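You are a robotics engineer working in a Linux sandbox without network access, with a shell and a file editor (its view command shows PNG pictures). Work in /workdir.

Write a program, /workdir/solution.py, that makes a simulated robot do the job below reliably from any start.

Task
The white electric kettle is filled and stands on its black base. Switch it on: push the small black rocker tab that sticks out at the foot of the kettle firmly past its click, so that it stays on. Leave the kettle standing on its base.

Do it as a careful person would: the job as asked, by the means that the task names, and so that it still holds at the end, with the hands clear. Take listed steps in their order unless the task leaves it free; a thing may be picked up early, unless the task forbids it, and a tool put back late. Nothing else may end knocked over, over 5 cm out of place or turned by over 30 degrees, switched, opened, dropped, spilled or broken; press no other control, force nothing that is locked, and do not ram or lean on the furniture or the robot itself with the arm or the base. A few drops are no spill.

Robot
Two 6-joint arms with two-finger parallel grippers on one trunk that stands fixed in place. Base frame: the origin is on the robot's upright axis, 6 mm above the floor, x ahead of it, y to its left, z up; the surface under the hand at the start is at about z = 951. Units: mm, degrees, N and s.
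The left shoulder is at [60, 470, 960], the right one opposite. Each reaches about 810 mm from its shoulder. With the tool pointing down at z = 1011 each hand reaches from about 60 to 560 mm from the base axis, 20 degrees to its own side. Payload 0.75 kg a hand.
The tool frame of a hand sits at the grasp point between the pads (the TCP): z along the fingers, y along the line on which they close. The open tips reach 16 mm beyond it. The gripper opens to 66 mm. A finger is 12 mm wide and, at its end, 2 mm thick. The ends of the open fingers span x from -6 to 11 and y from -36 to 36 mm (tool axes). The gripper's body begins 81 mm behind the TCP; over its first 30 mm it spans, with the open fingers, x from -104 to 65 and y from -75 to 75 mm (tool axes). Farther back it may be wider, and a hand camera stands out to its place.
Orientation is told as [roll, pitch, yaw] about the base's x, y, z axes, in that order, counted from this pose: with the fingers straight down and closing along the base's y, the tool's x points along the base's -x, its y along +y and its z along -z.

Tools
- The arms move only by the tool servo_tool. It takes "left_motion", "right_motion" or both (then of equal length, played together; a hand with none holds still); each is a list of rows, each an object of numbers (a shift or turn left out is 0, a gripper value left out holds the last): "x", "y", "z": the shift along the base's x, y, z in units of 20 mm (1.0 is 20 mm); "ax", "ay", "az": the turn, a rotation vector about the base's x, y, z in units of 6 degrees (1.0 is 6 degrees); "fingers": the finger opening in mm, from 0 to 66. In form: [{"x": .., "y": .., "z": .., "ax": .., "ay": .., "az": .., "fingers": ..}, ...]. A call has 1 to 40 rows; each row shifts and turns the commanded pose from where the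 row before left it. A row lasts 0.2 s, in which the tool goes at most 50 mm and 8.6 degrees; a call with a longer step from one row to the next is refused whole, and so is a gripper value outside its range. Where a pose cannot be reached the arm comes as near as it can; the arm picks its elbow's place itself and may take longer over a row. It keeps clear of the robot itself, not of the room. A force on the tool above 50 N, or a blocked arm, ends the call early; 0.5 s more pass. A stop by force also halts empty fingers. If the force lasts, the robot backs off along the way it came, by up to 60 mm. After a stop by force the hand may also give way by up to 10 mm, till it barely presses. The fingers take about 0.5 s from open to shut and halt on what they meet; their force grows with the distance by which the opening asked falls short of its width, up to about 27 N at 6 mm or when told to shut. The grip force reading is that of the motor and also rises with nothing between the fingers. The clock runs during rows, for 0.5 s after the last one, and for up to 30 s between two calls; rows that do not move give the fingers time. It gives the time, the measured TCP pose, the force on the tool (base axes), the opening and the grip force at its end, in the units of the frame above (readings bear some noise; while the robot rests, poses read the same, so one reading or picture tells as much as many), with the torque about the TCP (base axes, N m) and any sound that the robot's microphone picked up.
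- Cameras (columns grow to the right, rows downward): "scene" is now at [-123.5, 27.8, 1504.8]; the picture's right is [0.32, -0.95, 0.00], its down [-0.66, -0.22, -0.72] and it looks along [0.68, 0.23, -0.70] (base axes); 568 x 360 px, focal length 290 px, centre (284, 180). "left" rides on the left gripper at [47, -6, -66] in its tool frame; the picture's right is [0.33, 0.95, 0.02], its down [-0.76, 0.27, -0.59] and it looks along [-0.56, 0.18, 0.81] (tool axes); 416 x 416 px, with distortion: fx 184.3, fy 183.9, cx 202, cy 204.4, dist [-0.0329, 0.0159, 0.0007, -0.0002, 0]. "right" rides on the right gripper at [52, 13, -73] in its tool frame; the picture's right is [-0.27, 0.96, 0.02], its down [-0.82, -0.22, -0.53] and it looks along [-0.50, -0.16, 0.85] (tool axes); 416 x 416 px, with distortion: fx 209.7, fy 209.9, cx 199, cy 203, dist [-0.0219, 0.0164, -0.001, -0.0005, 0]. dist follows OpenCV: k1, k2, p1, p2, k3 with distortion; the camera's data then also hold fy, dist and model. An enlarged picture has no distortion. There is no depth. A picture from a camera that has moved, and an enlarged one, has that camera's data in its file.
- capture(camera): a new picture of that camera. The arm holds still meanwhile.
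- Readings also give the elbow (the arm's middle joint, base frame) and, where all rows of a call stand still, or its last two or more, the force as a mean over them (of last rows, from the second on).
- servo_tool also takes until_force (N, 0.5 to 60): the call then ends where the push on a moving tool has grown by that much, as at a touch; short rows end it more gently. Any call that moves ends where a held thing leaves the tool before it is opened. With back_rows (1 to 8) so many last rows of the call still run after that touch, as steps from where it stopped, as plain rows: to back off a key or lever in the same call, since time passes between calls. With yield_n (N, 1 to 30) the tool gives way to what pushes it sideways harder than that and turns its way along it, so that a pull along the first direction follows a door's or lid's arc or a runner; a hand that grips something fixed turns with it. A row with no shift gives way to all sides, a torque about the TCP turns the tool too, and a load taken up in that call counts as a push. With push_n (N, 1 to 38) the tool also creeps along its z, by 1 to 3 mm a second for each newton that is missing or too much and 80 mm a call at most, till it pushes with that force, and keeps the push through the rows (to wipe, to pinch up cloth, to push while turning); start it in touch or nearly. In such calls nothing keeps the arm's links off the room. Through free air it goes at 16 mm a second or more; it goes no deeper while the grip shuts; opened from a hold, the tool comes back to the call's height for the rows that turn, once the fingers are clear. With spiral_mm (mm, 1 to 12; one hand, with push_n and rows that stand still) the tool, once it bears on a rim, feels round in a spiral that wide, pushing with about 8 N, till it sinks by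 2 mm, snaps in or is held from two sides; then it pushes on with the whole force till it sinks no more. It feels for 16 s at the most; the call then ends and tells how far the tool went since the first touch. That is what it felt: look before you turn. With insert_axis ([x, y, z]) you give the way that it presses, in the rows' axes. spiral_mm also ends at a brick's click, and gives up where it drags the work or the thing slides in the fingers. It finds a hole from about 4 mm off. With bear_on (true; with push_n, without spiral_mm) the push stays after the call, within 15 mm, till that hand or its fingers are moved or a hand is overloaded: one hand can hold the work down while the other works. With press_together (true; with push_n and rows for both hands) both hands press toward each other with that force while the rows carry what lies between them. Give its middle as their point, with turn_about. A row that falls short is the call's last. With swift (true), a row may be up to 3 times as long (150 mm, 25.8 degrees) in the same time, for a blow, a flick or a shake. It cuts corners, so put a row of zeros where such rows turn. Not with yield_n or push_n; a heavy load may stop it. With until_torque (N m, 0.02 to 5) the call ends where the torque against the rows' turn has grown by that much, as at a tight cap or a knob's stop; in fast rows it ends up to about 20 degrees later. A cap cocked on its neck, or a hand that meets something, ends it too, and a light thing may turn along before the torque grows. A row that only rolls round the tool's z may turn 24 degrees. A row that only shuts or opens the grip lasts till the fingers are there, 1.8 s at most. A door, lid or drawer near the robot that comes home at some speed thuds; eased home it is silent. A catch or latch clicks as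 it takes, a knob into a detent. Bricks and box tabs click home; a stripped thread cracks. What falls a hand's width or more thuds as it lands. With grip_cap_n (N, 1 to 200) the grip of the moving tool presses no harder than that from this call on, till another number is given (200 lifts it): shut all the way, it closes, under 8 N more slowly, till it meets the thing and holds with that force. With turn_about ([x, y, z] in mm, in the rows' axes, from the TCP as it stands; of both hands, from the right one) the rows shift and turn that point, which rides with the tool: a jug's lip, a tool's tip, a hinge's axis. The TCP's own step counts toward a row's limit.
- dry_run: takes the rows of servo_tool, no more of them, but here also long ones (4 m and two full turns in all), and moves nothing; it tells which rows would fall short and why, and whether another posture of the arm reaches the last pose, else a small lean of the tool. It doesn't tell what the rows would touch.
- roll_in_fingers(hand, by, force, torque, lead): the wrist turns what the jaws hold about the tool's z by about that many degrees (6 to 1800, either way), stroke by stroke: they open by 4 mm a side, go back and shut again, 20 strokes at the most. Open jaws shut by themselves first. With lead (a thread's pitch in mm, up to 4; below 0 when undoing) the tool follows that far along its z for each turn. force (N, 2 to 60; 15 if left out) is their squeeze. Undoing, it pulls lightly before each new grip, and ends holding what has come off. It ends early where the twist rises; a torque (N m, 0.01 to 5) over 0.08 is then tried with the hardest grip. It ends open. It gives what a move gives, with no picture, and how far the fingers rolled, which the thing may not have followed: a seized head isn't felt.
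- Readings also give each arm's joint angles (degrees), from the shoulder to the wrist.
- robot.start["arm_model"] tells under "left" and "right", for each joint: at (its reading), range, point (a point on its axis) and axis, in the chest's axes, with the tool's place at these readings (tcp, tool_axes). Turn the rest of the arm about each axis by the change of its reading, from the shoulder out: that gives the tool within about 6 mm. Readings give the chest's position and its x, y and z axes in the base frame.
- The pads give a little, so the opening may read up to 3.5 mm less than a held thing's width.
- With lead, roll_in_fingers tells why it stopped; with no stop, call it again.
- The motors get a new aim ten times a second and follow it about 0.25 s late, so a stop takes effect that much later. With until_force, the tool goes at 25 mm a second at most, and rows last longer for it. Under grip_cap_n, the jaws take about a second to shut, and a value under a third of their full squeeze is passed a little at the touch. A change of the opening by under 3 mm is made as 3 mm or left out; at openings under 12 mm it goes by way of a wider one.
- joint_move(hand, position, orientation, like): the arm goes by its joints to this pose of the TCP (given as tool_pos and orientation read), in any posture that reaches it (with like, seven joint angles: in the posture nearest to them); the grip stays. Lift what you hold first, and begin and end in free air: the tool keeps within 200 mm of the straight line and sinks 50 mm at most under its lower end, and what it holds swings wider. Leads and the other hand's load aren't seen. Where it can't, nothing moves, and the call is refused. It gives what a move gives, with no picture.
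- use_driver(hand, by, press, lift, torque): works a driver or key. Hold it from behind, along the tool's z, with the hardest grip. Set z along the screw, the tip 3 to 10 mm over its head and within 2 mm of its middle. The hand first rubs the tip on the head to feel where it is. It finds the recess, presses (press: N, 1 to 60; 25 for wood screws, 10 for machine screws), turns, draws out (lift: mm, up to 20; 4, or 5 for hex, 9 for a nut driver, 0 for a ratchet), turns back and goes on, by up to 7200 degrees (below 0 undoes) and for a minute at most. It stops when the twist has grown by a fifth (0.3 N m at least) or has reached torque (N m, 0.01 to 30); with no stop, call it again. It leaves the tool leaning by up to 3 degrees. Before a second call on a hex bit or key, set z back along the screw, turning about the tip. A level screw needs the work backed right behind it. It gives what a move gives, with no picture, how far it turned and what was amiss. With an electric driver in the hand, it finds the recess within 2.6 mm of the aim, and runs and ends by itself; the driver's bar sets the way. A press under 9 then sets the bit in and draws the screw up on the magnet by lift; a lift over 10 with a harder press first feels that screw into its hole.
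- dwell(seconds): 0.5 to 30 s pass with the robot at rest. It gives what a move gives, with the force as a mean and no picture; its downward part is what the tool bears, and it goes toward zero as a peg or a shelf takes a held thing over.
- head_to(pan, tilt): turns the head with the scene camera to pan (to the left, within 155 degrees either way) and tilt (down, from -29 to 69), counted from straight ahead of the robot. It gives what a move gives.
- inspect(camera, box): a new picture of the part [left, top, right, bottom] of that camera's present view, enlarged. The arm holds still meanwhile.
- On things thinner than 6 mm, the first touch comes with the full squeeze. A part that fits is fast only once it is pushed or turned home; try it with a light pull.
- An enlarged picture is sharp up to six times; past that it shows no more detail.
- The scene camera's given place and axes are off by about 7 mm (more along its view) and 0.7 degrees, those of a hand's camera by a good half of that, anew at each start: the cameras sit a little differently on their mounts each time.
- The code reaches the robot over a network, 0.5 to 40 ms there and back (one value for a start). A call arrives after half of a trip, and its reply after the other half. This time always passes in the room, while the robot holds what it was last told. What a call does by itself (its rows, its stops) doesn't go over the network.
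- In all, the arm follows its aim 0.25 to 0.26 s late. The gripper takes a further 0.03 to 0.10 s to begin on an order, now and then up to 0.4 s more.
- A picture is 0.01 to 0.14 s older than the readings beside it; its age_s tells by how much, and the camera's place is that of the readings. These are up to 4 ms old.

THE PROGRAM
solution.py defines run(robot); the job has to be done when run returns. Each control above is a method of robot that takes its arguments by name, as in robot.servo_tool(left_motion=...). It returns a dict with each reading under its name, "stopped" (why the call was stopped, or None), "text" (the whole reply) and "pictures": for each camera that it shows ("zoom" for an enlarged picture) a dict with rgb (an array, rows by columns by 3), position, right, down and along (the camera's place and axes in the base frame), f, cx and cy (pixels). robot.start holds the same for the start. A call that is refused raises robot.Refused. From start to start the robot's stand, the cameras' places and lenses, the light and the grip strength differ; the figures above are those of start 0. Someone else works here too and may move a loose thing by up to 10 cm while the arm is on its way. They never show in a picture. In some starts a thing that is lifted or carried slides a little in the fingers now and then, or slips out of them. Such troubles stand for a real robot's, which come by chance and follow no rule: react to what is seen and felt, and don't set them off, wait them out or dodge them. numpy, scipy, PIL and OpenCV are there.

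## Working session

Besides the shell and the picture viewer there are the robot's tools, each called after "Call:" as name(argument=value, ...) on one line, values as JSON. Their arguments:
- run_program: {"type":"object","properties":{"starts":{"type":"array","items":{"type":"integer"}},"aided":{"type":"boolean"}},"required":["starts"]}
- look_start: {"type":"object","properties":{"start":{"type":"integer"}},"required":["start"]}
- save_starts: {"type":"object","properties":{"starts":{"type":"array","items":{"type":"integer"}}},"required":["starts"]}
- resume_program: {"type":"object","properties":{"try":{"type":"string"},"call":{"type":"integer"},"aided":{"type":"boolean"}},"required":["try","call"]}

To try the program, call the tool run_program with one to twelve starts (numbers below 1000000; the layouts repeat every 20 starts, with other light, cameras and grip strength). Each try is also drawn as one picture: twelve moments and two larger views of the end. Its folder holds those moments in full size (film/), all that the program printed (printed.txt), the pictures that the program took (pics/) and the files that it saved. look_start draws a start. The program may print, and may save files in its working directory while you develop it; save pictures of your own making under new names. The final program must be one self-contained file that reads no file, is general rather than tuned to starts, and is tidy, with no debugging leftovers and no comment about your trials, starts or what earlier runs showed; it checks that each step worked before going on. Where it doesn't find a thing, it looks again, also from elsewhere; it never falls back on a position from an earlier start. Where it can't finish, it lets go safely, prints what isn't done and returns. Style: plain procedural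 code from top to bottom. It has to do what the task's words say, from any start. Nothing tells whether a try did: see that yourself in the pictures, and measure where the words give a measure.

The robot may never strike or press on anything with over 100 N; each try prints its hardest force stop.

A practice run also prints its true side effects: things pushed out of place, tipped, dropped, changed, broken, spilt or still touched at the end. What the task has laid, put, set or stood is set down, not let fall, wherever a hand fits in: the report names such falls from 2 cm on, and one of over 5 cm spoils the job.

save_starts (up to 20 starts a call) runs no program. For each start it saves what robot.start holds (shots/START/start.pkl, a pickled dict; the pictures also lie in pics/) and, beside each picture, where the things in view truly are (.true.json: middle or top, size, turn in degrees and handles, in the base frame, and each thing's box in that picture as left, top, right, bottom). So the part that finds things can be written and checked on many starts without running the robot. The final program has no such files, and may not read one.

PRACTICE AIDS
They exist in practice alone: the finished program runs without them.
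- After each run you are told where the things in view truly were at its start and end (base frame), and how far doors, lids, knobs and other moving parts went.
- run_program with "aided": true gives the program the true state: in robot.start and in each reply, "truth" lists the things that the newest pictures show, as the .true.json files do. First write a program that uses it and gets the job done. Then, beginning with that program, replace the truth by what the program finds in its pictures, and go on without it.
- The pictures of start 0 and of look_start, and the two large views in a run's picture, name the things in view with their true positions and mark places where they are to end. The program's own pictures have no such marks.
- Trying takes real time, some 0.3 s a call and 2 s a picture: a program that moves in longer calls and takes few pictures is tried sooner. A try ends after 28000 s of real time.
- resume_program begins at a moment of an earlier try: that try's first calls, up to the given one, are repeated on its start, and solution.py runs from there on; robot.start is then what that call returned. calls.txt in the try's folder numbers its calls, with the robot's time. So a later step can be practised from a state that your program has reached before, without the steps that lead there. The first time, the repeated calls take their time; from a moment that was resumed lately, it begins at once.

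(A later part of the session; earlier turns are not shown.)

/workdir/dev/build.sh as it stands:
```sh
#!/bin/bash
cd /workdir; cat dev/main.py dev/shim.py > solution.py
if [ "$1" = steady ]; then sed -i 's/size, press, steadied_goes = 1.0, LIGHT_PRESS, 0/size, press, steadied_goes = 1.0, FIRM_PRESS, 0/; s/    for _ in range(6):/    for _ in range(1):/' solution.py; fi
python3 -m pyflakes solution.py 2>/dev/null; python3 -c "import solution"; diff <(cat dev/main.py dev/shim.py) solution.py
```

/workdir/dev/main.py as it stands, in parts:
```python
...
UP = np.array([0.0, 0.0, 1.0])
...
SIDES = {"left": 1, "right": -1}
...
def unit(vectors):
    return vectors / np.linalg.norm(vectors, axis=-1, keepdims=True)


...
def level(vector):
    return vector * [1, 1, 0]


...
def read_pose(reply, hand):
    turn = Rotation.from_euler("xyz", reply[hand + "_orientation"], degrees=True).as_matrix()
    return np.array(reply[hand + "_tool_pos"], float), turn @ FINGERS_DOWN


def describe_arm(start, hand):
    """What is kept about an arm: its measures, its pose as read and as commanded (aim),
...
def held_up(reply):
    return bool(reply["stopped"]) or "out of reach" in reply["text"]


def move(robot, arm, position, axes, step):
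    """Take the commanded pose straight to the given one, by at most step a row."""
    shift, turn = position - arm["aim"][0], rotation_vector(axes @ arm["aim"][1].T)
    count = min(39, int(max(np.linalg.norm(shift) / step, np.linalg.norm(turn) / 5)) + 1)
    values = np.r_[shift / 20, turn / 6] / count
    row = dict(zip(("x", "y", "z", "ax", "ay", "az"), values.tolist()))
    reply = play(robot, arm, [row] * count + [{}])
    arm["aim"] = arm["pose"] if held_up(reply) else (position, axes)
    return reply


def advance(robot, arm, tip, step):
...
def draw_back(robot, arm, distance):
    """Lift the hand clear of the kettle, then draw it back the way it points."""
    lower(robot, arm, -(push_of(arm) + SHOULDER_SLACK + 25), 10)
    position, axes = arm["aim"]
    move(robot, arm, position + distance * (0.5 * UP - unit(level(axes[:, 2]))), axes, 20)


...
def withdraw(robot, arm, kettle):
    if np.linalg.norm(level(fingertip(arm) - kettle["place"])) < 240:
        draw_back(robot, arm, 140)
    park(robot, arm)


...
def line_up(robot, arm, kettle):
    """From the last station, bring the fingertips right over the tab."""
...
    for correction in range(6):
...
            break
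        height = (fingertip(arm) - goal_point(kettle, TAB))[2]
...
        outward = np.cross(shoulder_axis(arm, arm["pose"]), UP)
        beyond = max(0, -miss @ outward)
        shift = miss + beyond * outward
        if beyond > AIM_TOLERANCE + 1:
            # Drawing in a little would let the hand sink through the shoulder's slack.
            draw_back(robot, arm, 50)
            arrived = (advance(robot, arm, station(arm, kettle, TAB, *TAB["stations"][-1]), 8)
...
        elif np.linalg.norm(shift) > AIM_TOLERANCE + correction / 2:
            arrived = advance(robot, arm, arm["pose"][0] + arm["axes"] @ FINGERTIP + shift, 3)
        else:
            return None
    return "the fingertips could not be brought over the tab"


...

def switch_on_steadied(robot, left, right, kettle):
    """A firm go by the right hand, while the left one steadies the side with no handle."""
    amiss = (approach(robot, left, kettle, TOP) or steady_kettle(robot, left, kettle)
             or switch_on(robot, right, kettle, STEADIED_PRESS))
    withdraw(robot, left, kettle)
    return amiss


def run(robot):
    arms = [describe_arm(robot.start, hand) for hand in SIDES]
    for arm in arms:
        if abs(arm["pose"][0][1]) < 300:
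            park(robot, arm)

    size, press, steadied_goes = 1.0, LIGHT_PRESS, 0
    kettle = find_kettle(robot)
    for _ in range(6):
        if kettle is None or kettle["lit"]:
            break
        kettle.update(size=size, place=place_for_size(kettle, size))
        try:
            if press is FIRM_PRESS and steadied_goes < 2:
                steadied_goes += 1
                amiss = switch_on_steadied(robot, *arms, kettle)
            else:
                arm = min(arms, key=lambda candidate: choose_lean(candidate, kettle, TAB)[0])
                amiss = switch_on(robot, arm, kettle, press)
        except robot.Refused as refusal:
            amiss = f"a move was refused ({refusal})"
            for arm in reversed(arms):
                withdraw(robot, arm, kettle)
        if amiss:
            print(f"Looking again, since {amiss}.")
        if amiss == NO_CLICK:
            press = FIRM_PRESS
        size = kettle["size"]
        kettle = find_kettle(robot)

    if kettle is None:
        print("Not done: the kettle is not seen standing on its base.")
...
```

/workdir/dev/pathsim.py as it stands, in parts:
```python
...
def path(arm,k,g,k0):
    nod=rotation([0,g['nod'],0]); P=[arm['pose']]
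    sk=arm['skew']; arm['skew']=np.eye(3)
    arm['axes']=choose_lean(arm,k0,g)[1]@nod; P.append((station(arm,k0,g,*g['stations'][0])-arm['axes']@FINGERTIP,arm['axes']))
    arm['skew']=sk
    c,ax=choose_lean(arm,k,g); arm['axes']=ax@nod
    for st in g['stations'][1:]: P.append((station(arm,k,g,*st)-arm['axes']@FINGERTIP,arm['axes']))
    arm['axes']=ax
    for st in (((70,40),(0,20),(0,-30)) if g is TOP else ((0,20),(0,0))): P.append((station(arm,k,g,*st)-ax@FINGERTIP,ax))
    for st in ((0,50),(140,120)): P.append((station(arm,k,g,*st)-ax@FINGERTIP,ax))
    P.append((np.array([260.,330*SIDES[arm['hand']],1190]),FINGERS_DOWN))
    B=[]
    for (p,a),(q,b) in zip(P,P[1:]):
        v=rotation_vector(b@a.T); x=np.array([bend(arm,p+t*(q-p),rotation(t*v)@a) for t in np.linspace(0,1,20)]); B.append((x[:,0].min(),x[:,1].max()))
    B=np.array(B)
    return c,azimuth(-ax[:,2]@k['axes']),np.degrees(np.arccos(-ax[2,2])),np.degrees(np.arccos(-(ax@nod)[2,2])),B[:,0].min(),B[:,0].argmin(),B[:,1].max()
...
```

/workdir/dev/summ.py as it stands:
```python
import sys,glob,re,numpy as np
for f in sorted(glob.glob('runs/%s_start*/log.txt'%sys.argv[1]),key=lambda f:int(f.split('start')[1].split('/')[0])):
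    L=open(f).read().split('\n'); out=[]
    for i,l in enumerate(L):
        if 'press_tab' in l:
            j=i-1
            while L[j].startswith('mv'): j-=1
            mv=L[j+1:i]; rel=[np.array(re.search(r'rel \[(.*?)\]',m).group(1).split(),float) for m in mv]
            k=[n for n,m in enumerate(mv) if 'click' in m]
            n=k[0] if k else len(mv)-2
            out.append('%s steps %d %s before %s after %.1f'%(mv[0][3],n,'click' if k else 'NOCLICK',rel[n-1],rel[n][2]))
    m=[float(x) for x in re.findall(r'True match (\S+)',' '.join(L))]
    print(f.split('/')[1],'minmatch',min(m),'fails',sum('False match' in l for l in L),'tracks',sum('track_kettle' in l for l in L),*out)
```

View /workdir/runs/020_start14/film.png

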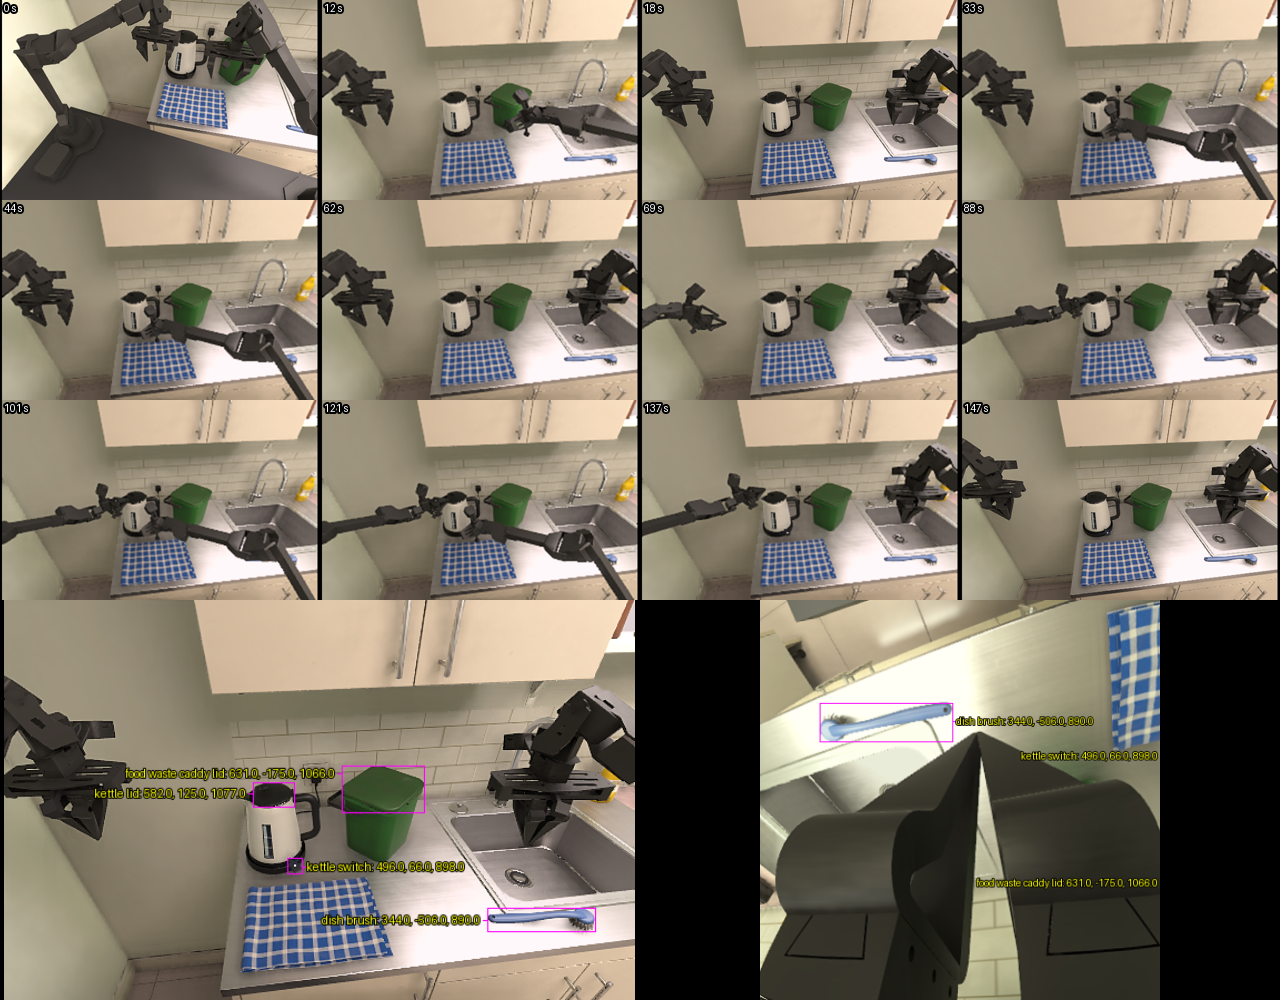

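```bash
cd /workdir; python3 - <<'EOF'
s=open('dev/main.py').read()
def rep(a,b,n=1):
    global s
    assert s.count(a)==n,(a,s.count(a))
    s=s.replace(a,b)
rep('''    arm["aim"] = arm["pose"] if held_up(reply) else (position, axes)
''','''    arm["aim"] = arm["pose"] if held_up(reply) else (position, axes)
    if reply["stopped"]:
        arm["other"]["aim"] = read_pose(reply, arm["other"]["hand"])
''')
rep('''    """Take the commanded pose straight to the given one, by at most step a row."""''',
'''    """Take the commanded pose straight to the given one, by at most step a row.
    A stop leaves both arms commanded to where they stand."""''')
rep("position + distance * (0.5 * UP - unit(level(axes[:, 2])))","position - distance * axes[:, 2]")
rep("draw_back(robot, arm, 140)","draw_back(robot, arm, 170)")
rep("draw_back(robot, arm, 50)","draw_back(robot, arm, 70)")
rep('''    arms = [describe_arm(robot.start, hand) for hand in SIDES]
''','''    arms = left, right = [describe_arm(robot.start, hand) for hand in SIDES]
    left["other"], right["other"] = right, left
''')
rep("switch_on_steadied(robot, *arms, kettle)","switch_on_steadied(robot, left, right, kettle)")
rep('''            for arm in reversed(arms):
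                withdraw(robot, arm, kettle)
''','''            withdraw(robot, right, kettle)
            withdraw(robot, left, kettle)
''')
open('dev/main.py','w').write(s)
s=open('dev/pathsim.py').read()
rep("((0,50),(140,120))","((0,50),(170*np.hypot(*ax[:2,2]),50-170*ax[2,2]))")
open('dev/pathsim.py','w').write(s)
EOF
python3 dev/pathsim.py | awk '$1<20'; sed -n 1,64p dev/main.py; sed -n '/moving an arm/,/the hand.s camera$/p' dev/main.py; awk 'length>100' dev/main.py; grep -h -A6 "light button" shots/{0,4,14,17}/pics/*.true.json | head -c 600
```

```text
  0  | l cost   1(  1) side -75 lean 88/52 bend 14.9 min 11.4@5 reach 545 | r cost  10( 12) side   5 lean 54/54 bend 33.0 min 33.0@4 reach 586
  1  | l cost   1(  1) side -75 lean 88/52 bend 17.0 min 13.6@5 reach 584 | r cost   0(  0) side   0 lean 48/48 bend 40.0 min 36.5@4 reach 580
  2  | l cost   1(  1) side -75 lean 88/52 bend 15.6 min 12.2@7 reach 570 | r cost   0(  0) side   0 lean 48/48 bend 27.4 min 27.4@4 reach 557
  3  | l cost   1(  2) side -75 lean 88/52 bend 13.9 min 13.2@7 reach 558 | r cost   0(  0) side   0 lean 48/48 bend 32.2 min 28.9@4 reach 571
  4  | l cost   2(  2) side -80 lean 88/52 bend 12.3 min  6.0@7 reach 604 | r cost   0(  0) side   0 lean 48/48 bend 13.4 min 13.4@4 reach 494
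  5  | l cost   1(  1) side -75 lean 88/52 bend 12.5 min  9.5@7 reach 584 | r cost   0(  0) side  -0 lean 48/48 bend 21.2 min 18.6@4 reach 541
  6  | l cost   1(  1) side -75 lean 88/52 bend 16.6 min 11.5@4 reach 551 | r cost  14( 21) side  10 lean 54/54 bend 32.1 min 30.6@1 reach 586
  7  | l cost   1(  2) side -75 lean 88/52 bend 13.9 min 13.7@4 reach 559 | r cost  23( 45) side   5 lean 56/56 bend 34.0 min 31.4@4 reach 597
  8  | l cost   2(  2) side -80 lean 88/52 bend 15.7 min 12.4@5 reach 598 | r cost   0(  0) side   0 lean 48/48 bend 30.7 min 22.9@4 reach 584
  9  | l cost  88(102) side -60 lean 96/60 bend  8.8 min  5.7@7 reach 608 | r cost   0(  0) side  -0 lean 48/48 bend 30.8 min 26.7@4 reach 526
 10  | l cost   2(  2) side -80 lean 88/52 bend 13.0 min 11.7@5 reach 494 | r cost   0(  0) side   0 lean 48/48 bend 34.3 min 33.4@4 reach 550
 11  | l cost   7( 15) side -75 lean 92/56 bend 14.0 min  9.8@4 reach 592 | r cost   0(  0) side  -0 lean 48/48 bend 38.2 min 35.6@4 reach 569
 12  | l cost   1(  1) side -75 lean 88/52 bend 17.0 min  8.5@7 reach 555 | r cost   0(  0) side  -0 lean 48/48 bend 26.5 min 24.3@4 reach 537
 13  | l cost   1(  1) side -65 lean 88/52 bend 13.3 min 13.1@2 reach 585 | r cost   0(  0) side  -0 lean 48/48 bend 16.6 min 16.2@4 reach 540
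 14  | l cost   2(  2) side -80 lean 88/52 bend 18.9 min 12.3@2 reach 536 | r cost   0(  0) side   0 lean 48/48 bend 30.6 min 26.1@4 reach 604
 15  | l cost  80( 94) side -65 lean 96/60 bend  7.9 min  7.9@7 reach 609 | r cost   1(  2) side   0 lean 50/50 bend 42.7 min 39.3@4 reach 585
 16  | l cost   2(  2) side -80 lean 88/52 bend 13.6 min 10.4@5 reach 523 | r cost   0(  0) side   0 lean 48/48 bend 35.0 min 35.0@4 reach 556
 17  | l cost   0(  1) side -70 lean 88/52 bend 15.9 min 13.4@5 reach 569 | r cost  65( 95) side  15 lean 56/56 bend 35.6 min 29.4@1 reach 607
 18  | l cost   2(  2) side -80 lean 88/52 bend 16.0 min 12.8@7 reach 532 | r cost   0(  0) side  -0 lean 48/48 bend 13.0 min 13.0@1 reach 564
 19  | l cost   1(  1) side -75 lean 88/52 bend 17.3 min 15.0@4 reach 586 | r cost   0(  1) side  -0 lean 48/48 bend 39.6 min 30.7@4 reach 582
"""Switch the electric kettle on by pressing down the tab at its foot.

An edge model of the kettle is fitted in the head camera's picture, and then in the
pictures of one hand as it comes closer. The shut fingertips are steered over the tab,
press it down past its click and withdraw. Where the tab resists a light push, the other
hand steadies the kettle for a firm one. The lamp in the tab tells that it stayed on.

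Lengths are in mm and angles in degrees. A pose is a pair (position, axes as columns).
"""
import cv2
import numpy as np
from numpy.lib.stride_tricks import sliding_window_view
from scipy.spatial.transform import Rotation

UP = np.array([0.0, 0.0, 1.0])
FINGERS_DOWN = np.diag([-1.0, 1.0, -1.0])
SIDES = {"left": 1, "right": -1}

# The kettle's frame: origin under the middle of the base, x out along the tab, z up.
# These are the measures of a kettle of size 1; its true size is found by the cameras.
BASE_RADIUS, BASE_HEIGHT = 90.0, 19.5
FOOT_RADIUS, FOOT_HEIGHT = 78.8, 31.0
LID_RADIUS, LID_HEIGHT = 58.9, 210.5
GAUGE_ANGLE = -42.0
GAUGE = np.array([[76.8, -12.3, 48.9], [76.8, 12.3, 48.9], [65, 12.3, 158.9], [65, -12.3, 158.9]])
HANDLE_ANGLE, HANDLE_RADIUS = 60.0, 11.0
HANDLE = np.array([[80, 0, 51.5], [128.1, 0, 64], [120, 0, 197.7], [68, 0, 192]])
HANDLE_BENDS = (28.4, 36.0)
TAB_INNER, TAB_OUTER, TAB_HEIGHT, TAB_ROUNDING = 94.8, 125.6, 35.6, 3.2
TAB_HALF_WIDTH, STEM_HALF_WIDTH = 13.4, 5.1
LAMP_POINT = np.array([110.0, 0.0, 30.0])

# The tool's frame: the lowest corner of the shut, leaning fingers, and one finger's
# shape with y counted from its pad.
FINGERTIP = np.array([8.7, 0.0, 16.0])
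FINGER_EDGE = np.array([[-14, 3.5, -20], [-1.1, 0, 16], [8.7, 0, 16], [8.7, 2, 16],
                        [13.4, 14.8, -10]])
FINGER_SECTIONS = [(16, -1, 9, 2), (-12, -12, 14, 16), (-22, -15, 20, 34), (-55, -27, 25, 45)]
OPEN, SHUT = 66, 0

# A goal is a point for the fingertip on the kettle, with the side from which the hand comes
# and its lean from straight down. On its way in, the hand looks from stations (behind and
# above the point), tipped down by a further nod to keep the kettle in view.
TAB = {"point": np.array([117.0, 0.0, TAB_HEIGHT + TAB_ROUNDING]), "side": 0, "lean": 48,
       "stations": ((200, 150), (85, 75), (25, 42)), "nod": 0}
TOP = {"point": np.array([15.0, -41.5, 218.0]), "side": -70, "lean": 88,
       "stations": ((230, 0), (140, -30)), "nod": 36}

HOVER = 20.0
AIM_TOLERANCE = 3.0
SHOULDER_SLACK = 30.0
MIN_MATCH = 0.6
MOST_AWKWARD = 130.0

# The soft arm bears down with about 1 N for every 3 mm that its aim lies too low (push).
# A light press can't tilt the kettle; a firm one can, so it may not sink as deep. Under load
# the fingertips creep toward the tab's hinge; on a steadied kettle a pull draws them out.
LIGHT_PRESS = {"push": 45.0, "depth": 15.0, "pull": 0.0}
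FIRM_PRESS = {"push": 120.0, "depth": 8.0, "pull": 0.0}
STEADIED_PRESS = {"push": 110.0, "depth": 15.0, "pull": 0.5}
STEADYING_PUSH = 25.0
CLICK_DEPTH = 7.0
NO_CLICK = "the tab did not click"

# ---------------------------------------------------------------- moving an arm

def read_pose(reply, hand):
    turn = Rotation.from_euler("xyz", reply[hand + "_orientation"], degrees=True).as_matrix()
    return np.array(reply[hand + "_tool_pos"], float), turn @ FINGERS_DOWN


def describe_arm(start, hand):
    """What is kept about an arm: its measures, its pose as read and as commanded (aim),
    how far it trails the aim, the tool's axes for its goal, and the errors of its camera's
    place (mount) and orientation (skew)."""
    model = start["arm_model"][hand]
    chain = np.array([model["point"][1], model["point"][3], model["point"][5], model["tcp"]])
    return {"hand": hand, "shoulder": chain[0] + start["chest position"],
            "links": np.linalg.norm(np.diff(chain, axis=0), axis=1),
            "pose": read_pose(start, hand), "aim": read_pose(start, hand), "trail": np.zeros(3),
            "opening": start[hand + "_gripper_width"], "axes": FINGERS_DOWN,
            "mount": np.zeros(3), "skew": np.eye(3)}


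def play(robot, arm, rows):
    reply = robot.servo_tool(**{arm["hand"] + "_motion": rows})
    arm["pose"] = read_pose(reply, arm["hand"])
    arm["opening"] = reply[arm["hand"] + "_gripper_width"]
    return reply


def set_fingers(robot, arm, opening):
    for _ in range(2):
        if abs(arm["opening"] - opening) > 2:
            play(robot, arm, [{"fingers": opening}] * 3)
    return abs(arm["opening"] - opening) <= 2


def held_up(reply):
    return bool(reply["stopped"]) or "out of reach" in reply["text"]


def move(robot, arm, position, axes, step):
    """Take the commanded pose straight to the given one, by at most step a row.
    A stop leaves both arms commanded to where they stand."""
    shift, turn = position - arm["aim"][0], rotation_vector(axes @ arm["aim"][1].T)
    count = min(39, int(max(np.linalg.norm(shift) / step, np.linalg.norm(turn) / 5)) + 1)
    values = np.r_[shift / 20, turn / 6] / count
    row = dict(zip(("x", "y", "z", "ax", "ay", "az"), values.tolist()))
    reply = play(robot, arm, [row] * count + [{}])
    arm["aim"] = arm["pose"] if held_up(reply) else (position, axes)
    if reply["stopped"]:
        arm["other"]["aim"] = read_pose(reply, arm["other"]["hand"])
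    return reply


def advance(robot, arm, tip, step):
    """Reach forward with the fingertip to a point; say whether the arm got there.
    While the joints keep their direction, the tool trails its aim by a steady amount."""
    position = tip - arm["axes"] @ FINGERTIP
    reply = move(robot, arm, position + arm["trail"], arm["axes"], step)
    arm["trail"] = arm["aim"][0] - arm["pose"][0]
    return not held_up(reply) and np.linalg.norm(arm["pose"][0] - position) < 1.5 * SHOULDER_SLACK


def shoulder_axis(arm, pose):
    wrist = pose[0] - arm["links"][2] * pose[1][:, 2]
    return unit(np.cross(UP, wrist - arm["shoulder"]))


def lower(robot, arm, distance, step, shift=0.0):
    """Lower the tool (below 0: raise it) by the shoulder alone, so that the slack of the
    other joints doesn't send it sideways."""
    position, axes = arm["aim"]
    lever = position - arm["shoulder"]
    turn = rotation(np.degrees(distance / np.hypot(*lever[:2])) * shoulder_axis(arm, arm["aim"]))
    return move(robot, arm, arm["shoulder"] + turn @ lever + shift, turn @ axes, step)


def push_of(arm):
    """How far above its aim the tool is held by what it rests on."""
    return max(0, (arm["pose"][0] + arm["trail"] - arm["aim"][0])[2])


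def draw_back(robot, arm, distance):
    """Lift the hand clear of the kettle, then draw it back the way it points."""
    lower(robot, arm, -(push_of(arm) + SHOULDER_SLACK + 25), 10)
    position, axes = arm["aim"]
    move(robot, arm, position - distance * axes[:, 2], axes, 20)


def park(robot, arm):
    """Put the hand up at its own side, out of the head's view."""
    position = np.array([260.0, 330.0 * SIDES[arm["hand"]], 1190.0])
    move(robot, arm, position, FINGERS_DOWN, 30)


def withdraw(robot, arm, kettle):
    if np.linalg.norm(level(fingertip(arm) - kettle["place"])) < 240:
        draw_back(robot, arm, 170)
    park(robot, arm)


def strain(arm, pose):
    """A cost for poses that stretch the arm out, or straighten its wrist on the way there."""
    upper, fore, hand = arm["links"]
    pointing = pose[1][:, 2]
    wrist = pose[0] - hand * pointing - arm["shoulder"]
    reach = np.linalg.norm(wrist)
    sag = np.arccos(min(1, (reach ** 2 + fore ** 2 - upper ** 2) / (2 * reach * fore)))
    downward = np.degrees(np.arcsin(wrist[2] / reach) - sag - np.arcsin(pointing[2]))
    sideways = np.degrees(np.arcsin(pointing @ shoulder_axis(arm, pose)))
    least_bend = np.hypot(sideways, max(0, downward - 10))
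    return max(0, 12 - least_bend) ** 2 / 2 + max(0, reach + 35 - upper - fore) ** 2 / 8


def choose_lean(arm, kettle, goal):
    """How awkward the goal is (over 100: hardly in reach), and the tool's axes for it.
    The hand leans so that its body clears both the kettle and the counter."""
    tip = goal_point(kettle, goal) + HOVER * UP
    options = []
    for lean in range(goal["lean"] - 4, goal["lean"] + 9, 2):
        for swing in range(-50, 21, 5):
            heading = azimuth(-kettle["axes"][:, 0]) + goal["side"] + swing
            axes = arm["skew"] @ rotation(heading * UP) @ rotation([0, -lean, 0]) @ FINGERS_DOWN
            cost = ((lean - goal["lean"]) / 2) ** 2 + (swing / 7) ** 2
            options.append((cost + strain(arm, (tip - axes @ FINGERTIP, axes)), axes))
    return min(options, key=lambda option: option[0])


def station(arm, kettle, goal, behind, above):
    return goal_point(kettle, goal) - behind * unit(level(arm["axes"][:, 2])) + above * UP


def hover_point(arm, kettle, goal, height):
    """The point at this height from which the shoulder lowers the fingertip onto the goal."""
    target = goal_point(kettle, goal)
    way = np.cross(shoulder_axis(arm, arm["pose"]), target + height / 2 * UP - arm["shoulder"])
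    return target + height * way / way[2]


# ---------------------------------------------------------------- the hand's camera
```

```bash
cd /workdir; python3 - <<'EOF'
s=open('dev/main.py').read()
def rep(a,b,n=1):
    global s
    assert s.count(a)==n,(a,s.count(a))
    s=s.replace(a,b)
rep('''HOVER = 20.0
AIM_TOLERANCE = 3.0
SHOULDER_SLACK = 30.0
MIN_MATCH = 0.6
MOST_AWKWARD = 130.0
''','''HOVER = 20.0            # height over the tab at which the fingertips are lined up
AIM_TOLERANCE = 3.0     # how far off they may be there
CLICK_DEPTH = 7.0       # fingertips that are not this deep at the click push on a little
SHOULDER_SLACK = 30.0   # how far the aim goes back before the tool follows
MIN_MATCH = 0.6         # share of a model's edges that a picture has to show
MOST_AWKWARD = 130.0    # cost of a pose beyond which the arm doesn't try it
''')
rep('''STEADYING_PUSH = 25.0
CLICK_DEPTH = 7.0
''','''STEADYING_PUSH = 25.0
''')
open('dev/main.py','w').write(s)
EOF
dev/build.sh steady
```

```text
715c715
<     size, press, steadied_goes = 1.0, LIGHT_PRESS, 0
---
>     size, press, steadied_goes = 1.0, FIRM_PRESS, 0
717c717
<     for _ in range(6):
---
>     for _ in range(1):
```

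Call:
run_program(starts=[304,309,315,318,311,319])

```text
start 304: the program ran to its end; ended at 73 s after 49 calls; force stops 0; side effects: none; picture: runs/021_start304/film.png
truly, at the start (base frame, mm): kettle switch middle [533.0, -131.0, 880.0], turned to 0.0 degrees (shut 0.0, open 14.0); tea towel middle [388.0, -149.0, 847.0], its own corners [[270.0, -293.0, 846.0], [275.0, -292.0, 847.0], [274.0, -286.0, 849.0], [275.0, -281.0, 851.0]], 26% lying open; kettle lid middle [626.0, -91.0, 1043.0], turned to -0.0 degrees (shut 0.0, open 82.0); kettle middle [623.0, -117.0, 950.0], turned -95.0 degrees; food waste caddy lid middle [654.0, -392.0, 1020.0], turned to -0.0 degrees (shut 0.0, open 108.0); kettle base middle [626.0, -88.0, 856.0], turned -95.0 degrees; food waste caddy middle [655.0, -391.0, 929.0], turned -80.0 degrees
truly, at the end (base frame, mm): kettle switch middle [534.0, -131.0, 871.0], turned to 14.0 degrees (shut 0.0, open 14.0); tea towel middle [388.0, -149.0, 847.0], its own corners [[270.0, -293.0, 846.0], [275.0, -292.0, 847.0], [274.0, -286.0, 849.0], [275.0, -281.0, 851.0]], 26% lying open; food waste caddy lid middle [654.0, -392.0, 1020.0], turned to -0.0 degrees (shut 0.0, open 108.0); dish brush middle [275.0, -602.0, 863.0], turned -95.0 degrees
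truly, parts that move: kettle switch turns from 0 (shut) to 14 (open) degrees: 0 at the start, 0 to 14 on the way, 14 at the end; kettle lid turns from 0 (shut) to 82 (open) degrees: -0 at the start, -0 to -0 on the way, -0 at the end; food waste caddy lid turns from 0 (shut) to 108 (open) degrees: -0 at the start, -0 to -0 on the way, -0 at the end; food waste caddy handle turns from -94 (shut) to 94 (open) degrees: -94 at the start, -94 to -94 on the way, -94 at the end; wall cupboard light button slides from 0 (shut) to 2 (open) mm: -0 at the start, -0 to -0 on the way, -0 at the end
The kettle is on: its lamp is lit and it stands on its base.

start 309: the program ran to its end; ended at 70 s after 47 calls; force stops 0; side effects: none; picture: runs/021_start309/film.png
truly, at the start (base frame, mm): kettle switch middle [572.0, -106.0, 987.0], turned to 0.0 degrees (shut 0.0, open 14.0); dish brush middle [279.0, -656.0, 968.0], turned -85.0 degrees; tea towel middle [409.0, -129.0, 950.0], its own corners [[280.0, -294.0, 949.0], [285.0, -293.0, 950.0], [284.0, -286.0, 952.0], [285.0, -281.0, 954.0]], 26% lying open; food waste caddy lid middle [724.0, -413.0, 1160.0], turned to -0.0 degrees (shut 0.0, open 108.0); food waste caddy middle [725.0, -413.0, 1050.0], turned -64.0 degrees
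truly, at the end (base frame, mm): kettle switch middle [574.0, -105.0, 977.0], turned to 14.0 degrees (shut 0.0, open 14.0); tea towel middle [409.0, -129.0, 950.0], its own corners [[280.0, -294.0, 949.0], [285.0, -293.0, 950.0], [284.0, -286.0, 952.0], [285.0, -281.0, 954.0]], 26% lying open; dish brush middle [279.0, -656.0, 968.0], turned -85.0 degrees
truly, parts that move: kettle switch turns from 0 (shut) to 14 (open) degrees: 0 at the start, 0 to 14 on the way, 14 at the end; food waste caddy lid turns from 0 (shut) to 108 (open) degrees: -0 at the start, -0 to -0 on the way, -0 at the end; kettle lid turns from 0 (shut) to 82 (open) degrees: -0 at the start, -0 to -0 on the way, -0 at the end; wall cupboard light button slides from 0 (shut) to 2 (open) mm: -0 at the start, -0 to -0 on the way, -0 at the end; food waste caddy handle turns from -94 (shut) to 94 (open) degrees: -94 at the start, -94 to -94 on the way, -94 at the end
The kettle is on: its lamp is lit and it stands on its base.

start 315: the program ran to its end; ended at 69 s after 46 calls; force stops 0; side effects: none; picture: runs/021_start315/film.png
truly, at the start (base frame, mm): kettle switch middle [597.0, -44.0, 1010.0], turned to 0.0 degrees (shut 0.0, open 14.0); dish brush middle [283.0, -580.0, 989.0], turned -100.0 degrees; food waste caddy lid middle [698.0, -313.0, 1171.0], turned to -0.0 degrees (shut 0.0, open 108.0); food waste caddy middle [699.0, -314.0, 1066.0], turned -145.0 degrees
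truly, at the end (base frame, mm): kettle switch middle [598.0, -43.0, 1000.0], turned to 14.0 degrees (shut 0.0, open 14.0); dish brush middle [283.0, -580.0, 989.0], turned -100.0 degrees; tea towel middle [428.0, -60.0, 972.0], its own corners [[286.0, -225.0, 970.0], [291.0, -223.0, 972.0], [291.0, -216.0, 974.0], [291.0, -211.0, 976.0]], 26% lying open; food waste caddy lid middle [698.0, -313.0, 1171.0], turned to -0.0 degrees (shut 0.0, open 108.0)
truly, parts that move: kettle switch turns from 0 (shut) to 14 (open) degrees: 0 at the start, 0 to 14 on the way, 14 at the end; food waste caddy lid turns from 0 (shut) to 108 (open) degrees: -0 at the start, -0 to -0 on the way, -0 at the end; kettle lid turns from 0 (shut) to 82 (open) degrees: -0 at the start, -0 to -0 on the way, -0 at the end; wall cupboard light button slides from 0 (shut) to 2 (open) mm: -0 at the start, -0 to -0 on the way, -0 at the end; food waste caddy handle turns from -94 (shut) to 94 (open) degrees: -94 at the start, -94 to -94 on the way, -94 at the end
The kettle is on: its lamp is lit and it stands on its base.

start 318: the program ran to its end; ended at 90 s after 61 calls; force stops 0; side effects: none; picture: runs/021_start318/film.png
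truly, at the start (base frame, mm): kettle switch middle [553.0, 34.0, 879.0], turned to 0.0 degrees (shut 0.0, open 14.0); tea towel middle [414.0, -11.0, 846.0], its own corners [[326.0, -175.0, 844.0], [330.0, -173.0, 846.0], [329.0, -167.0, 847.0], [328.0, -163.0, 849.0]], 26% lying open; kettle lid middle [636.0, 92.0, 1041.0], turned to -0.0 degrees (shut 0.0, open 82.0); kettle middle [639.0, 66.0, 948.0], turned -84.0 degrees; food waste caddy lid middle [680.0, -193.0, 1036.0], turned to -0.0 degrees (shut 0.0, open 108.0); kettle base middle [635.0, 95.0, 854.0], turned -84.0 degrees
truly, at the end (base frame, mm): kettle switch middle [554.0, 35.0, 870.0], turned to 14.0 degrees (shut 0.0, open 14.0); wall cupboard light button middle [598.0, 120.0, 1300.0], slid to -0.0 (shut 0.0, open 2.0); dish brush middle [392.0, -524.0, 862.0], turned -83.0 degrees
truly, parts that move: kettle switch turns from 0 (shut) to 14 (open) degrees: 0 at the start, 0 to 14 on the way, 14 at the end; kettle lid turns from 0 (shut) to 82 (open) degrees: -0 at the start, -0 to -0 on the way, -0 at the end; food waste caddy lid turns from 0 (shut) to 108 (open) degrees: -0 at the start, -0 to -0 on the way, -0 at the end; wall cupboard light button slides from 0 (shut) to 2 (open) mm: -0 at the start, -0 to -0 on the way, -0 at the end; food waste caddy handle turns from -94 (shut) to 94 (open) degrees: -94 at the start, -94 to -94 on the way, -94 at the end
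The kettle is on: its lamp is lit and it stands on its base.

start 311: the program ran to its end; ended at 71 s after 48 calls; force stops 0; side effects: none; picture: runs/021_start311/film.png
truly, at the start (base frame, mm): kettle switch middle [571.0, -54.0, 1002.0], turned to 0.0 degrees (shut 0.0, open 14.0); dish brush middle [326.0, -623.0, 983.0], turned -116.0 degrees; food waste caddy lid middle [710.0, -372.0, 1176.0], turned to -0.0 degrees (shut 0.0, open 108.0); food waste caddy middle [711.0, -372.0, 1065.0], turned -128.0 degrees; tea towel middle [405.0, -82.0, 964.0], its own corners [[277.0, -255.0, 962.0], [282.0, -254.0, 964.0], [281.0, -247.0, 965.0], [281.0, -241.0, 968.0]], 26% lying open
truly, at the end (base frame, mm): kettle switch middle [572.0, -53.0, 992.0], turned to 14.0 degrees (shut 0.0, open 14.0); tea towel middle [405.0, -82.0, 964.0], its own corners [[277.0, -255.0, 962.0], [282.0, -254.0, 964.0], [281.0, -247.0, 965.0], [281.0, -241.0, 968.0]], 26% lying open; dish brush middle [326.0, -623.0, 983.0], turned -116.0 degrees; food waste caddy lid middle [710.0, -372.0, 1176.0], turned to -0.0 degrees (shut 0.0, open 108.0)
truly, parts that move: kettle switch turns from 0 (shut) to 14 (open) degrees: 0 at the start, 0 to 14 on the way, 14 at the end; food waste caddy lid turns from 0 (shut) to 108 (open) degrees: -0 at the start, -0 to -0 on the way, -0 at the end; kettle lid turns from 0 (shut) to 82 (open) degrees: -0 at the start, -0 to -0 on the way, -0 at the end; wall cupboard light button slides from 0 (shut) to 2 (open) mm: -0 at the start, -0 to -0 on the way, -0 at the end; food waste caddy handle turns from -94 (shut) to 94 (open) degrees: -94 at the start, -94 to -94 on the way, -94 at the end
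The kettle is on: its lamp is lit and it stands on its base.

start 319: the program ran to its end; ended at 67 s after 46 calls; force stops 0; side effects: none; picture: runs/021_start319/film.png
truly, at the start (base frame, mm): kettle switch middle [589.0, -25.0, 975.0], turned to 0.0 degrees (shut 0.0, open 14.0); dish brush middle [312.0, -630.0, 956.0], turned -84.0 degrees
truly, at the end (base frame, mm): kettle switch middle [591.0, -24.0, 965.0], turned to 14.0 degrees (shut 0.0, open 14.0); tea towel middle [428.0, -53.0, 939.0], its own corners [[305.0, -222.0, 937.0], [310.0, -220.0, 939.0], [309.0, -213.0, 940.0], [309.0, -208.0, 942.0]], 26% lying open; dish brush middle [312.0, -630.0, 956.0], turned -84.0 degrees
truly, parts that move: kettle switch turns from 0 (shut) to 14 (open) degrees: 0 at the start, 0 to 14 on the way, 14 at the end; kettle lid turns from 0 (shut) to 82 (open) degrees: -0 at the start, -0 to -0 on the way, -0 at the end; wall cupboard light button slides from 0 (shut) to 2 (open) mm: -0 at the start, -0 to -0 on the way, -0 at the end; food waste caddy lid turns from 0 (shut) to 108 (open) degrees: -0 at the start, -0 to -0 on the way, -0 at the end; food waste caddy handle turns from -94 (shut) to 94 (open) degrees: -94 at the start, -94 to -94 on the way, -94 at the end
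The kettle is on: its lamp is lit and it stands on its base.
```

```bash
cd /workdir; python3 dev/summ.py 021; grep -h "steady_kettle" runs/021*/log.txt | sed 's/pp.*rel/rel/'; grep -c "out of reach" runs/021*/log.txt; for n in 304 309; do grep "^mv l" runs/021_start$n/log.txt | tail -3 | cut -c1-120; done; cp dev/main.py solution.py; sed -n "/the hand's camera$/,\$p" solution.py | sed -n '/the job$/,$p'
```

```text
021_start304 minmatch 0.82 fails 0 tracks 4 r steps 5 click before [-1.7 -1.4 -0.2] after -7.0
021_start309 minmatch 0.83 fails 0 tracks 4 r steps 5 click before [-1.  -1.3 -2.4] after -6.4
021_start311 minmatch 0.84 fails 0 tracks 4 r steps 7 click before [-1.  -1.1 -1.2] after -10.0
021_start315 minmatch 0.92 fails 0 tracks 4 r steps 4 click before [-0.6  0.5 -0.4] after -4.6
021_start318 minmatch 0.78 fails 0 tracks 4 r steps 16 click before [-4.5 -0.8 -0.4] after -10.2
021_start319 minmatch 0.89 fails 0 tracks 4 r steps 5 click before [-1.8  1.6  1.6] after -5.8
  steady_kettle None size 0.920 rel [ 0.5  4.1 -9.6] skew [-0.4 -2.6 -0.2]
  steady_kettle None size 1.049 rel [-4.9  0.   1.6] skew [ 1.9 -2.  -1.4]
  steady_kettle None size 1.031 rel [-0.6  3.4 -0.2] skew [-1.   2.8  2.8]
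  steady_kettle None size 1.078 rel [1.  2.6 1.8] skew [ 0.6 -0.5 -1.3]
  steady_kettle None size 0.927 rel [ -0.5   5.5 -13.3] skew [-2.7 -0.6  1.1]
  steady_kettle None size 1.030 rel [ 1.7 -0.2  0.9] skew [-3.3  2.  -1.2]
runs/021_start304/log.txt:0
runs/021_start309/log.txt:0
runs/021_start311/log.txt:0
runs/021_start315/log.txt:0
runs/021_start318/log.txt:0
runs/021_start319/log.txt:0
mv l 62.9 rel [-90.7 -36.5 183.4] F [1.5, -0.9, -8.1] q [ 41.1  43.   56.8 113.3  15.3] 
mv l 65.4 rel [ -60.9 -203.7  209.1] F [14.1, -11.5, -1.0] q [ 35.3  10.3 106.7 139.2  31.2] 
mv l 70.5 rel [  45.5 -541.5  300.5] F [-7.7, 6.3, -13.4] q [ 34.3 -16.5  79.9   0.7 116. ] 
mv l 59.5 rel [-109.1  -49.7  207.1] F [2.7, -2.5, -6.8] q [ 42.2  45.5  32.6 -42.8  10.8] 
mv l 62.2 rel [ -26.3 -203.9  210. ] F [14.0, -12.8, 2.5] q [  45.4    4.8   98.3 -150.    21.4] 
mv l 67.1 rel [  86.3 -537.1  183.8] F [-0.5, -0.9, -5.5] q [ 35.9 -15.9  81.6  -0.7 115. ] 
# ---------------------------------------------------------------- the job
# The steps give what went amiss, or None.

def approach(robot, arm, kettle, goal):
    """Go from station to station with the kettle in sight, and shut the fingers."""
    if not set_fingers(robot, arm, OPEN):
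        return "the fingers did not open"
    calibrated = calibrate_camera(robot, arm)
    first, *others = goal["stations"]
    nod = rotation([0, goal["nod"], 0])
    arm["axes"] = choose_lean(arm, kettle, goal)[1] @ nod
    if not advance(robot, arm, station(arm, kettle, goal, *first), 30):
        return "the arm was held up on its way"
    if not (calibrated or calibrate_camera(robot, arm)):
        return "the hand's camera did not see the fingertips"
    if not measure_kettle(robot, arm, kettle):
        return "the kettle is not where the head saw it"
    awkwardness, axes = choose_lean(arm, kettle, goal)
    if awkwardness > MOST_AWKWARD:
        return "the kettle is out of the arm's reach"
    arm["axes"] = axes @ nod
    for behind, above in others:
        if not advance(robot, arm, station(arm, kettle, goal, behind, above), 12):
            return "the arm was held up on its way"
        if not track_kettle(robot, arm, kettle, body_outline):
            return "the hand's camera lost sight of the kettle"
    arm["axes"] = axes
    return None if set_fingers(robot, arm, SHUT) else "the fingers did not shut"


def steady_kettle(robot, arm, kettle):
    """From the last station, rest the fingers on the kettle's top, so that it can't tilt."""
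    if not (advance(robot, arm, station(arm, kettle, TOP, 80, 45), 10)
            and advance(robot, arm, hover_point(arm, kettle, TOP, 45), 10)):
        return "the arm was held up on its way"
    while push_of(arm) < STEADYING_PUSH:
        reply = lower(robot, arm, 10, 4)
        if held_up(reply) or (goal_point(kettle, TOP) - fingertip(arm))[2] > 25:
            return "the fingers did not come to rest on the kettle"
    return None


def line_up(robot, arm, kettle):
    """From the last station, bring the fingertips right over the tab."""
    arrived = advance(robot, arm, hover_point(arm, kettle, TAB, HOVER), 6)
    for correction in range(6):
        if not (arrived and track_kettle(robot, arm, kettle, tab_outline)):
            break
        height = (fingertip(arm) - goal_point(kettle, TAB))[2]
        miss = hover_point(arm, kettle, TAB, height) - fingertip(arm)
        outward = np.cross(shoulder_axis(arm, arm["pose"]), UP)
        beyond = max(0, -miss @ outward)
        shift = miss + beyond * outward
        if beyond > AIM_TOLERANCE + 1:
            # Drawing in a little would let the hand sink through the shoulder's slack.
            draw_back(robot, arm, 70)
            arrived = (advance(robot, arm, station(arm, kettle, TAB, *TAB["stations"][-1]), 8)
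                       and advance(robot, arm, hover_point(arm, kettle, TAB, HOVER), 6))
        elif np.linalg.norm(shift) > AIM_TOLERANCE + correction / 2:
            arrived = advance(robot, arm, arm["pose"][0] + arm["axes"] @ FINGERTIP + shift, 3)
        else:
            return None
    return "the fingertips could not be brought over the tab"


def press_tab(robot, arm, kettle, press):
    """Bear on the tab a little harder at each step till it clicks, then ease off."""
    target, outward = goal_point(kettle, TAB), kettle["axes"][:, 0]
    reply = lower(robot, arm, max(fingertip(arm)[2] - target[2] - 6, 0), 4)
    height = arm["aim"][0][2]
    while "click" not in reply["text"]:
        miss = target - fingertip(arm)
        if held_up(reply) or miss[2] > press["depth"] or height - arm["aim"][0][2] > press["push"]:
            break
        reply = lower(robot, arm, 3, 2, press["pull"] * outward if miss @ outward > 5 else 0.0)
    clicked = "click" in reply["text"]
    if clicked and fingertip(arm)[2] > target[2] - CLICK_DEPTH:
        lower(robot, arm, 4, 2)
    lower(robot, arm, min(arm["aim"][0][2] - height, 0), 5)
    return None if clicked else NO_CLICK


def switch_on(robot, arm, kettle, press):
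    """One go at the tab, which ends with the hand put away."""
    amiss = (approach(robot, arm, kettle, TAB) or line_up(robot, arm, kettle)
             or press_tab(robot, arm, kettle, press))
    withdraw(robot, arm, kettle)
    return amiss


def switch_on_steadied(robot, left, right, kettle):
    """A firm go by the right hand, while the left one steadies the side with no handle."""
    amiss = (approach(robot, left, kettle, TOP) or steady_kettle(robot, left, kettle)
             or switch_on(robot, right, kettle, STEADIED_PRESS))
    withdraw(robot, left, kettle)
    return amiss


def run(robot):
    arms = left, right = [describe_arm(robot.start, hand) for hand in SIDES]
    left["other"], right["other"] = right, left
    for arm in arms:
        if abs(arm["pose"][0][1]) < 300:
            park(robot, arm)

    size, press, steadied_goes = 1.0, LIGHT_PRESS, 0
    kettle = find_kettle(robot)
    for _ in range(6):
        if kettle is None or kettle["lit"]:
            break
        kettle.update(size=size, place=place_for_size(kettle, size))
        try:
            if press is FIRM_PRESS and steadied_goes < 2:
                steadied_goes += 1
                amiss = switch_on_steadied(robot, left, right, kettle)
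            else:
                arm = min(arms, key=lambda candidate: choose_lean(candidate, kettle, TAB)[0])
                amiss = switch_on(robot, arm, kettle, press)
        except robot.Refused as refusal:
            amiss = f"a move was refused ({refusal})"
            withdraw(robot, right, kettle)
            withdraw(robot, left, kettle)
        if amiss:
            print(f"Looking again, since {amiss}.")
        if amiss == NO_CLICK:
            press = FIRM_PRESS
        size = kettle["size"]
        kettle = find_kettle(robot)

    if kettle is None:
        print("Not done: the kettle is not seen standing on its base.")
    elif kettle["lit"]:
        print("The kettle is on: its lamp is lit and it stands on its base.")
    else:
        print("Not done: the kettle's lamp is not lit.")
```

```bash
cd /workdir; sed -i 's/(goal_point(kettle, TOP) - fingertip(arm))\[2\] > 25/(goal_point(kettle, TOP) - fingertip(arm))[2] > 30/' dev/main.py; cp dev/main.py solution.py; python3 -c "import solution"; grep -n -i "open(\|truth\|pickle\|trial\|debug" solution.py; wc -l solution.py; md5sum solution.py
```

```text
744 solution.py
f7acd0e3487d436776ae9e46092bdfed  solution.py
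```

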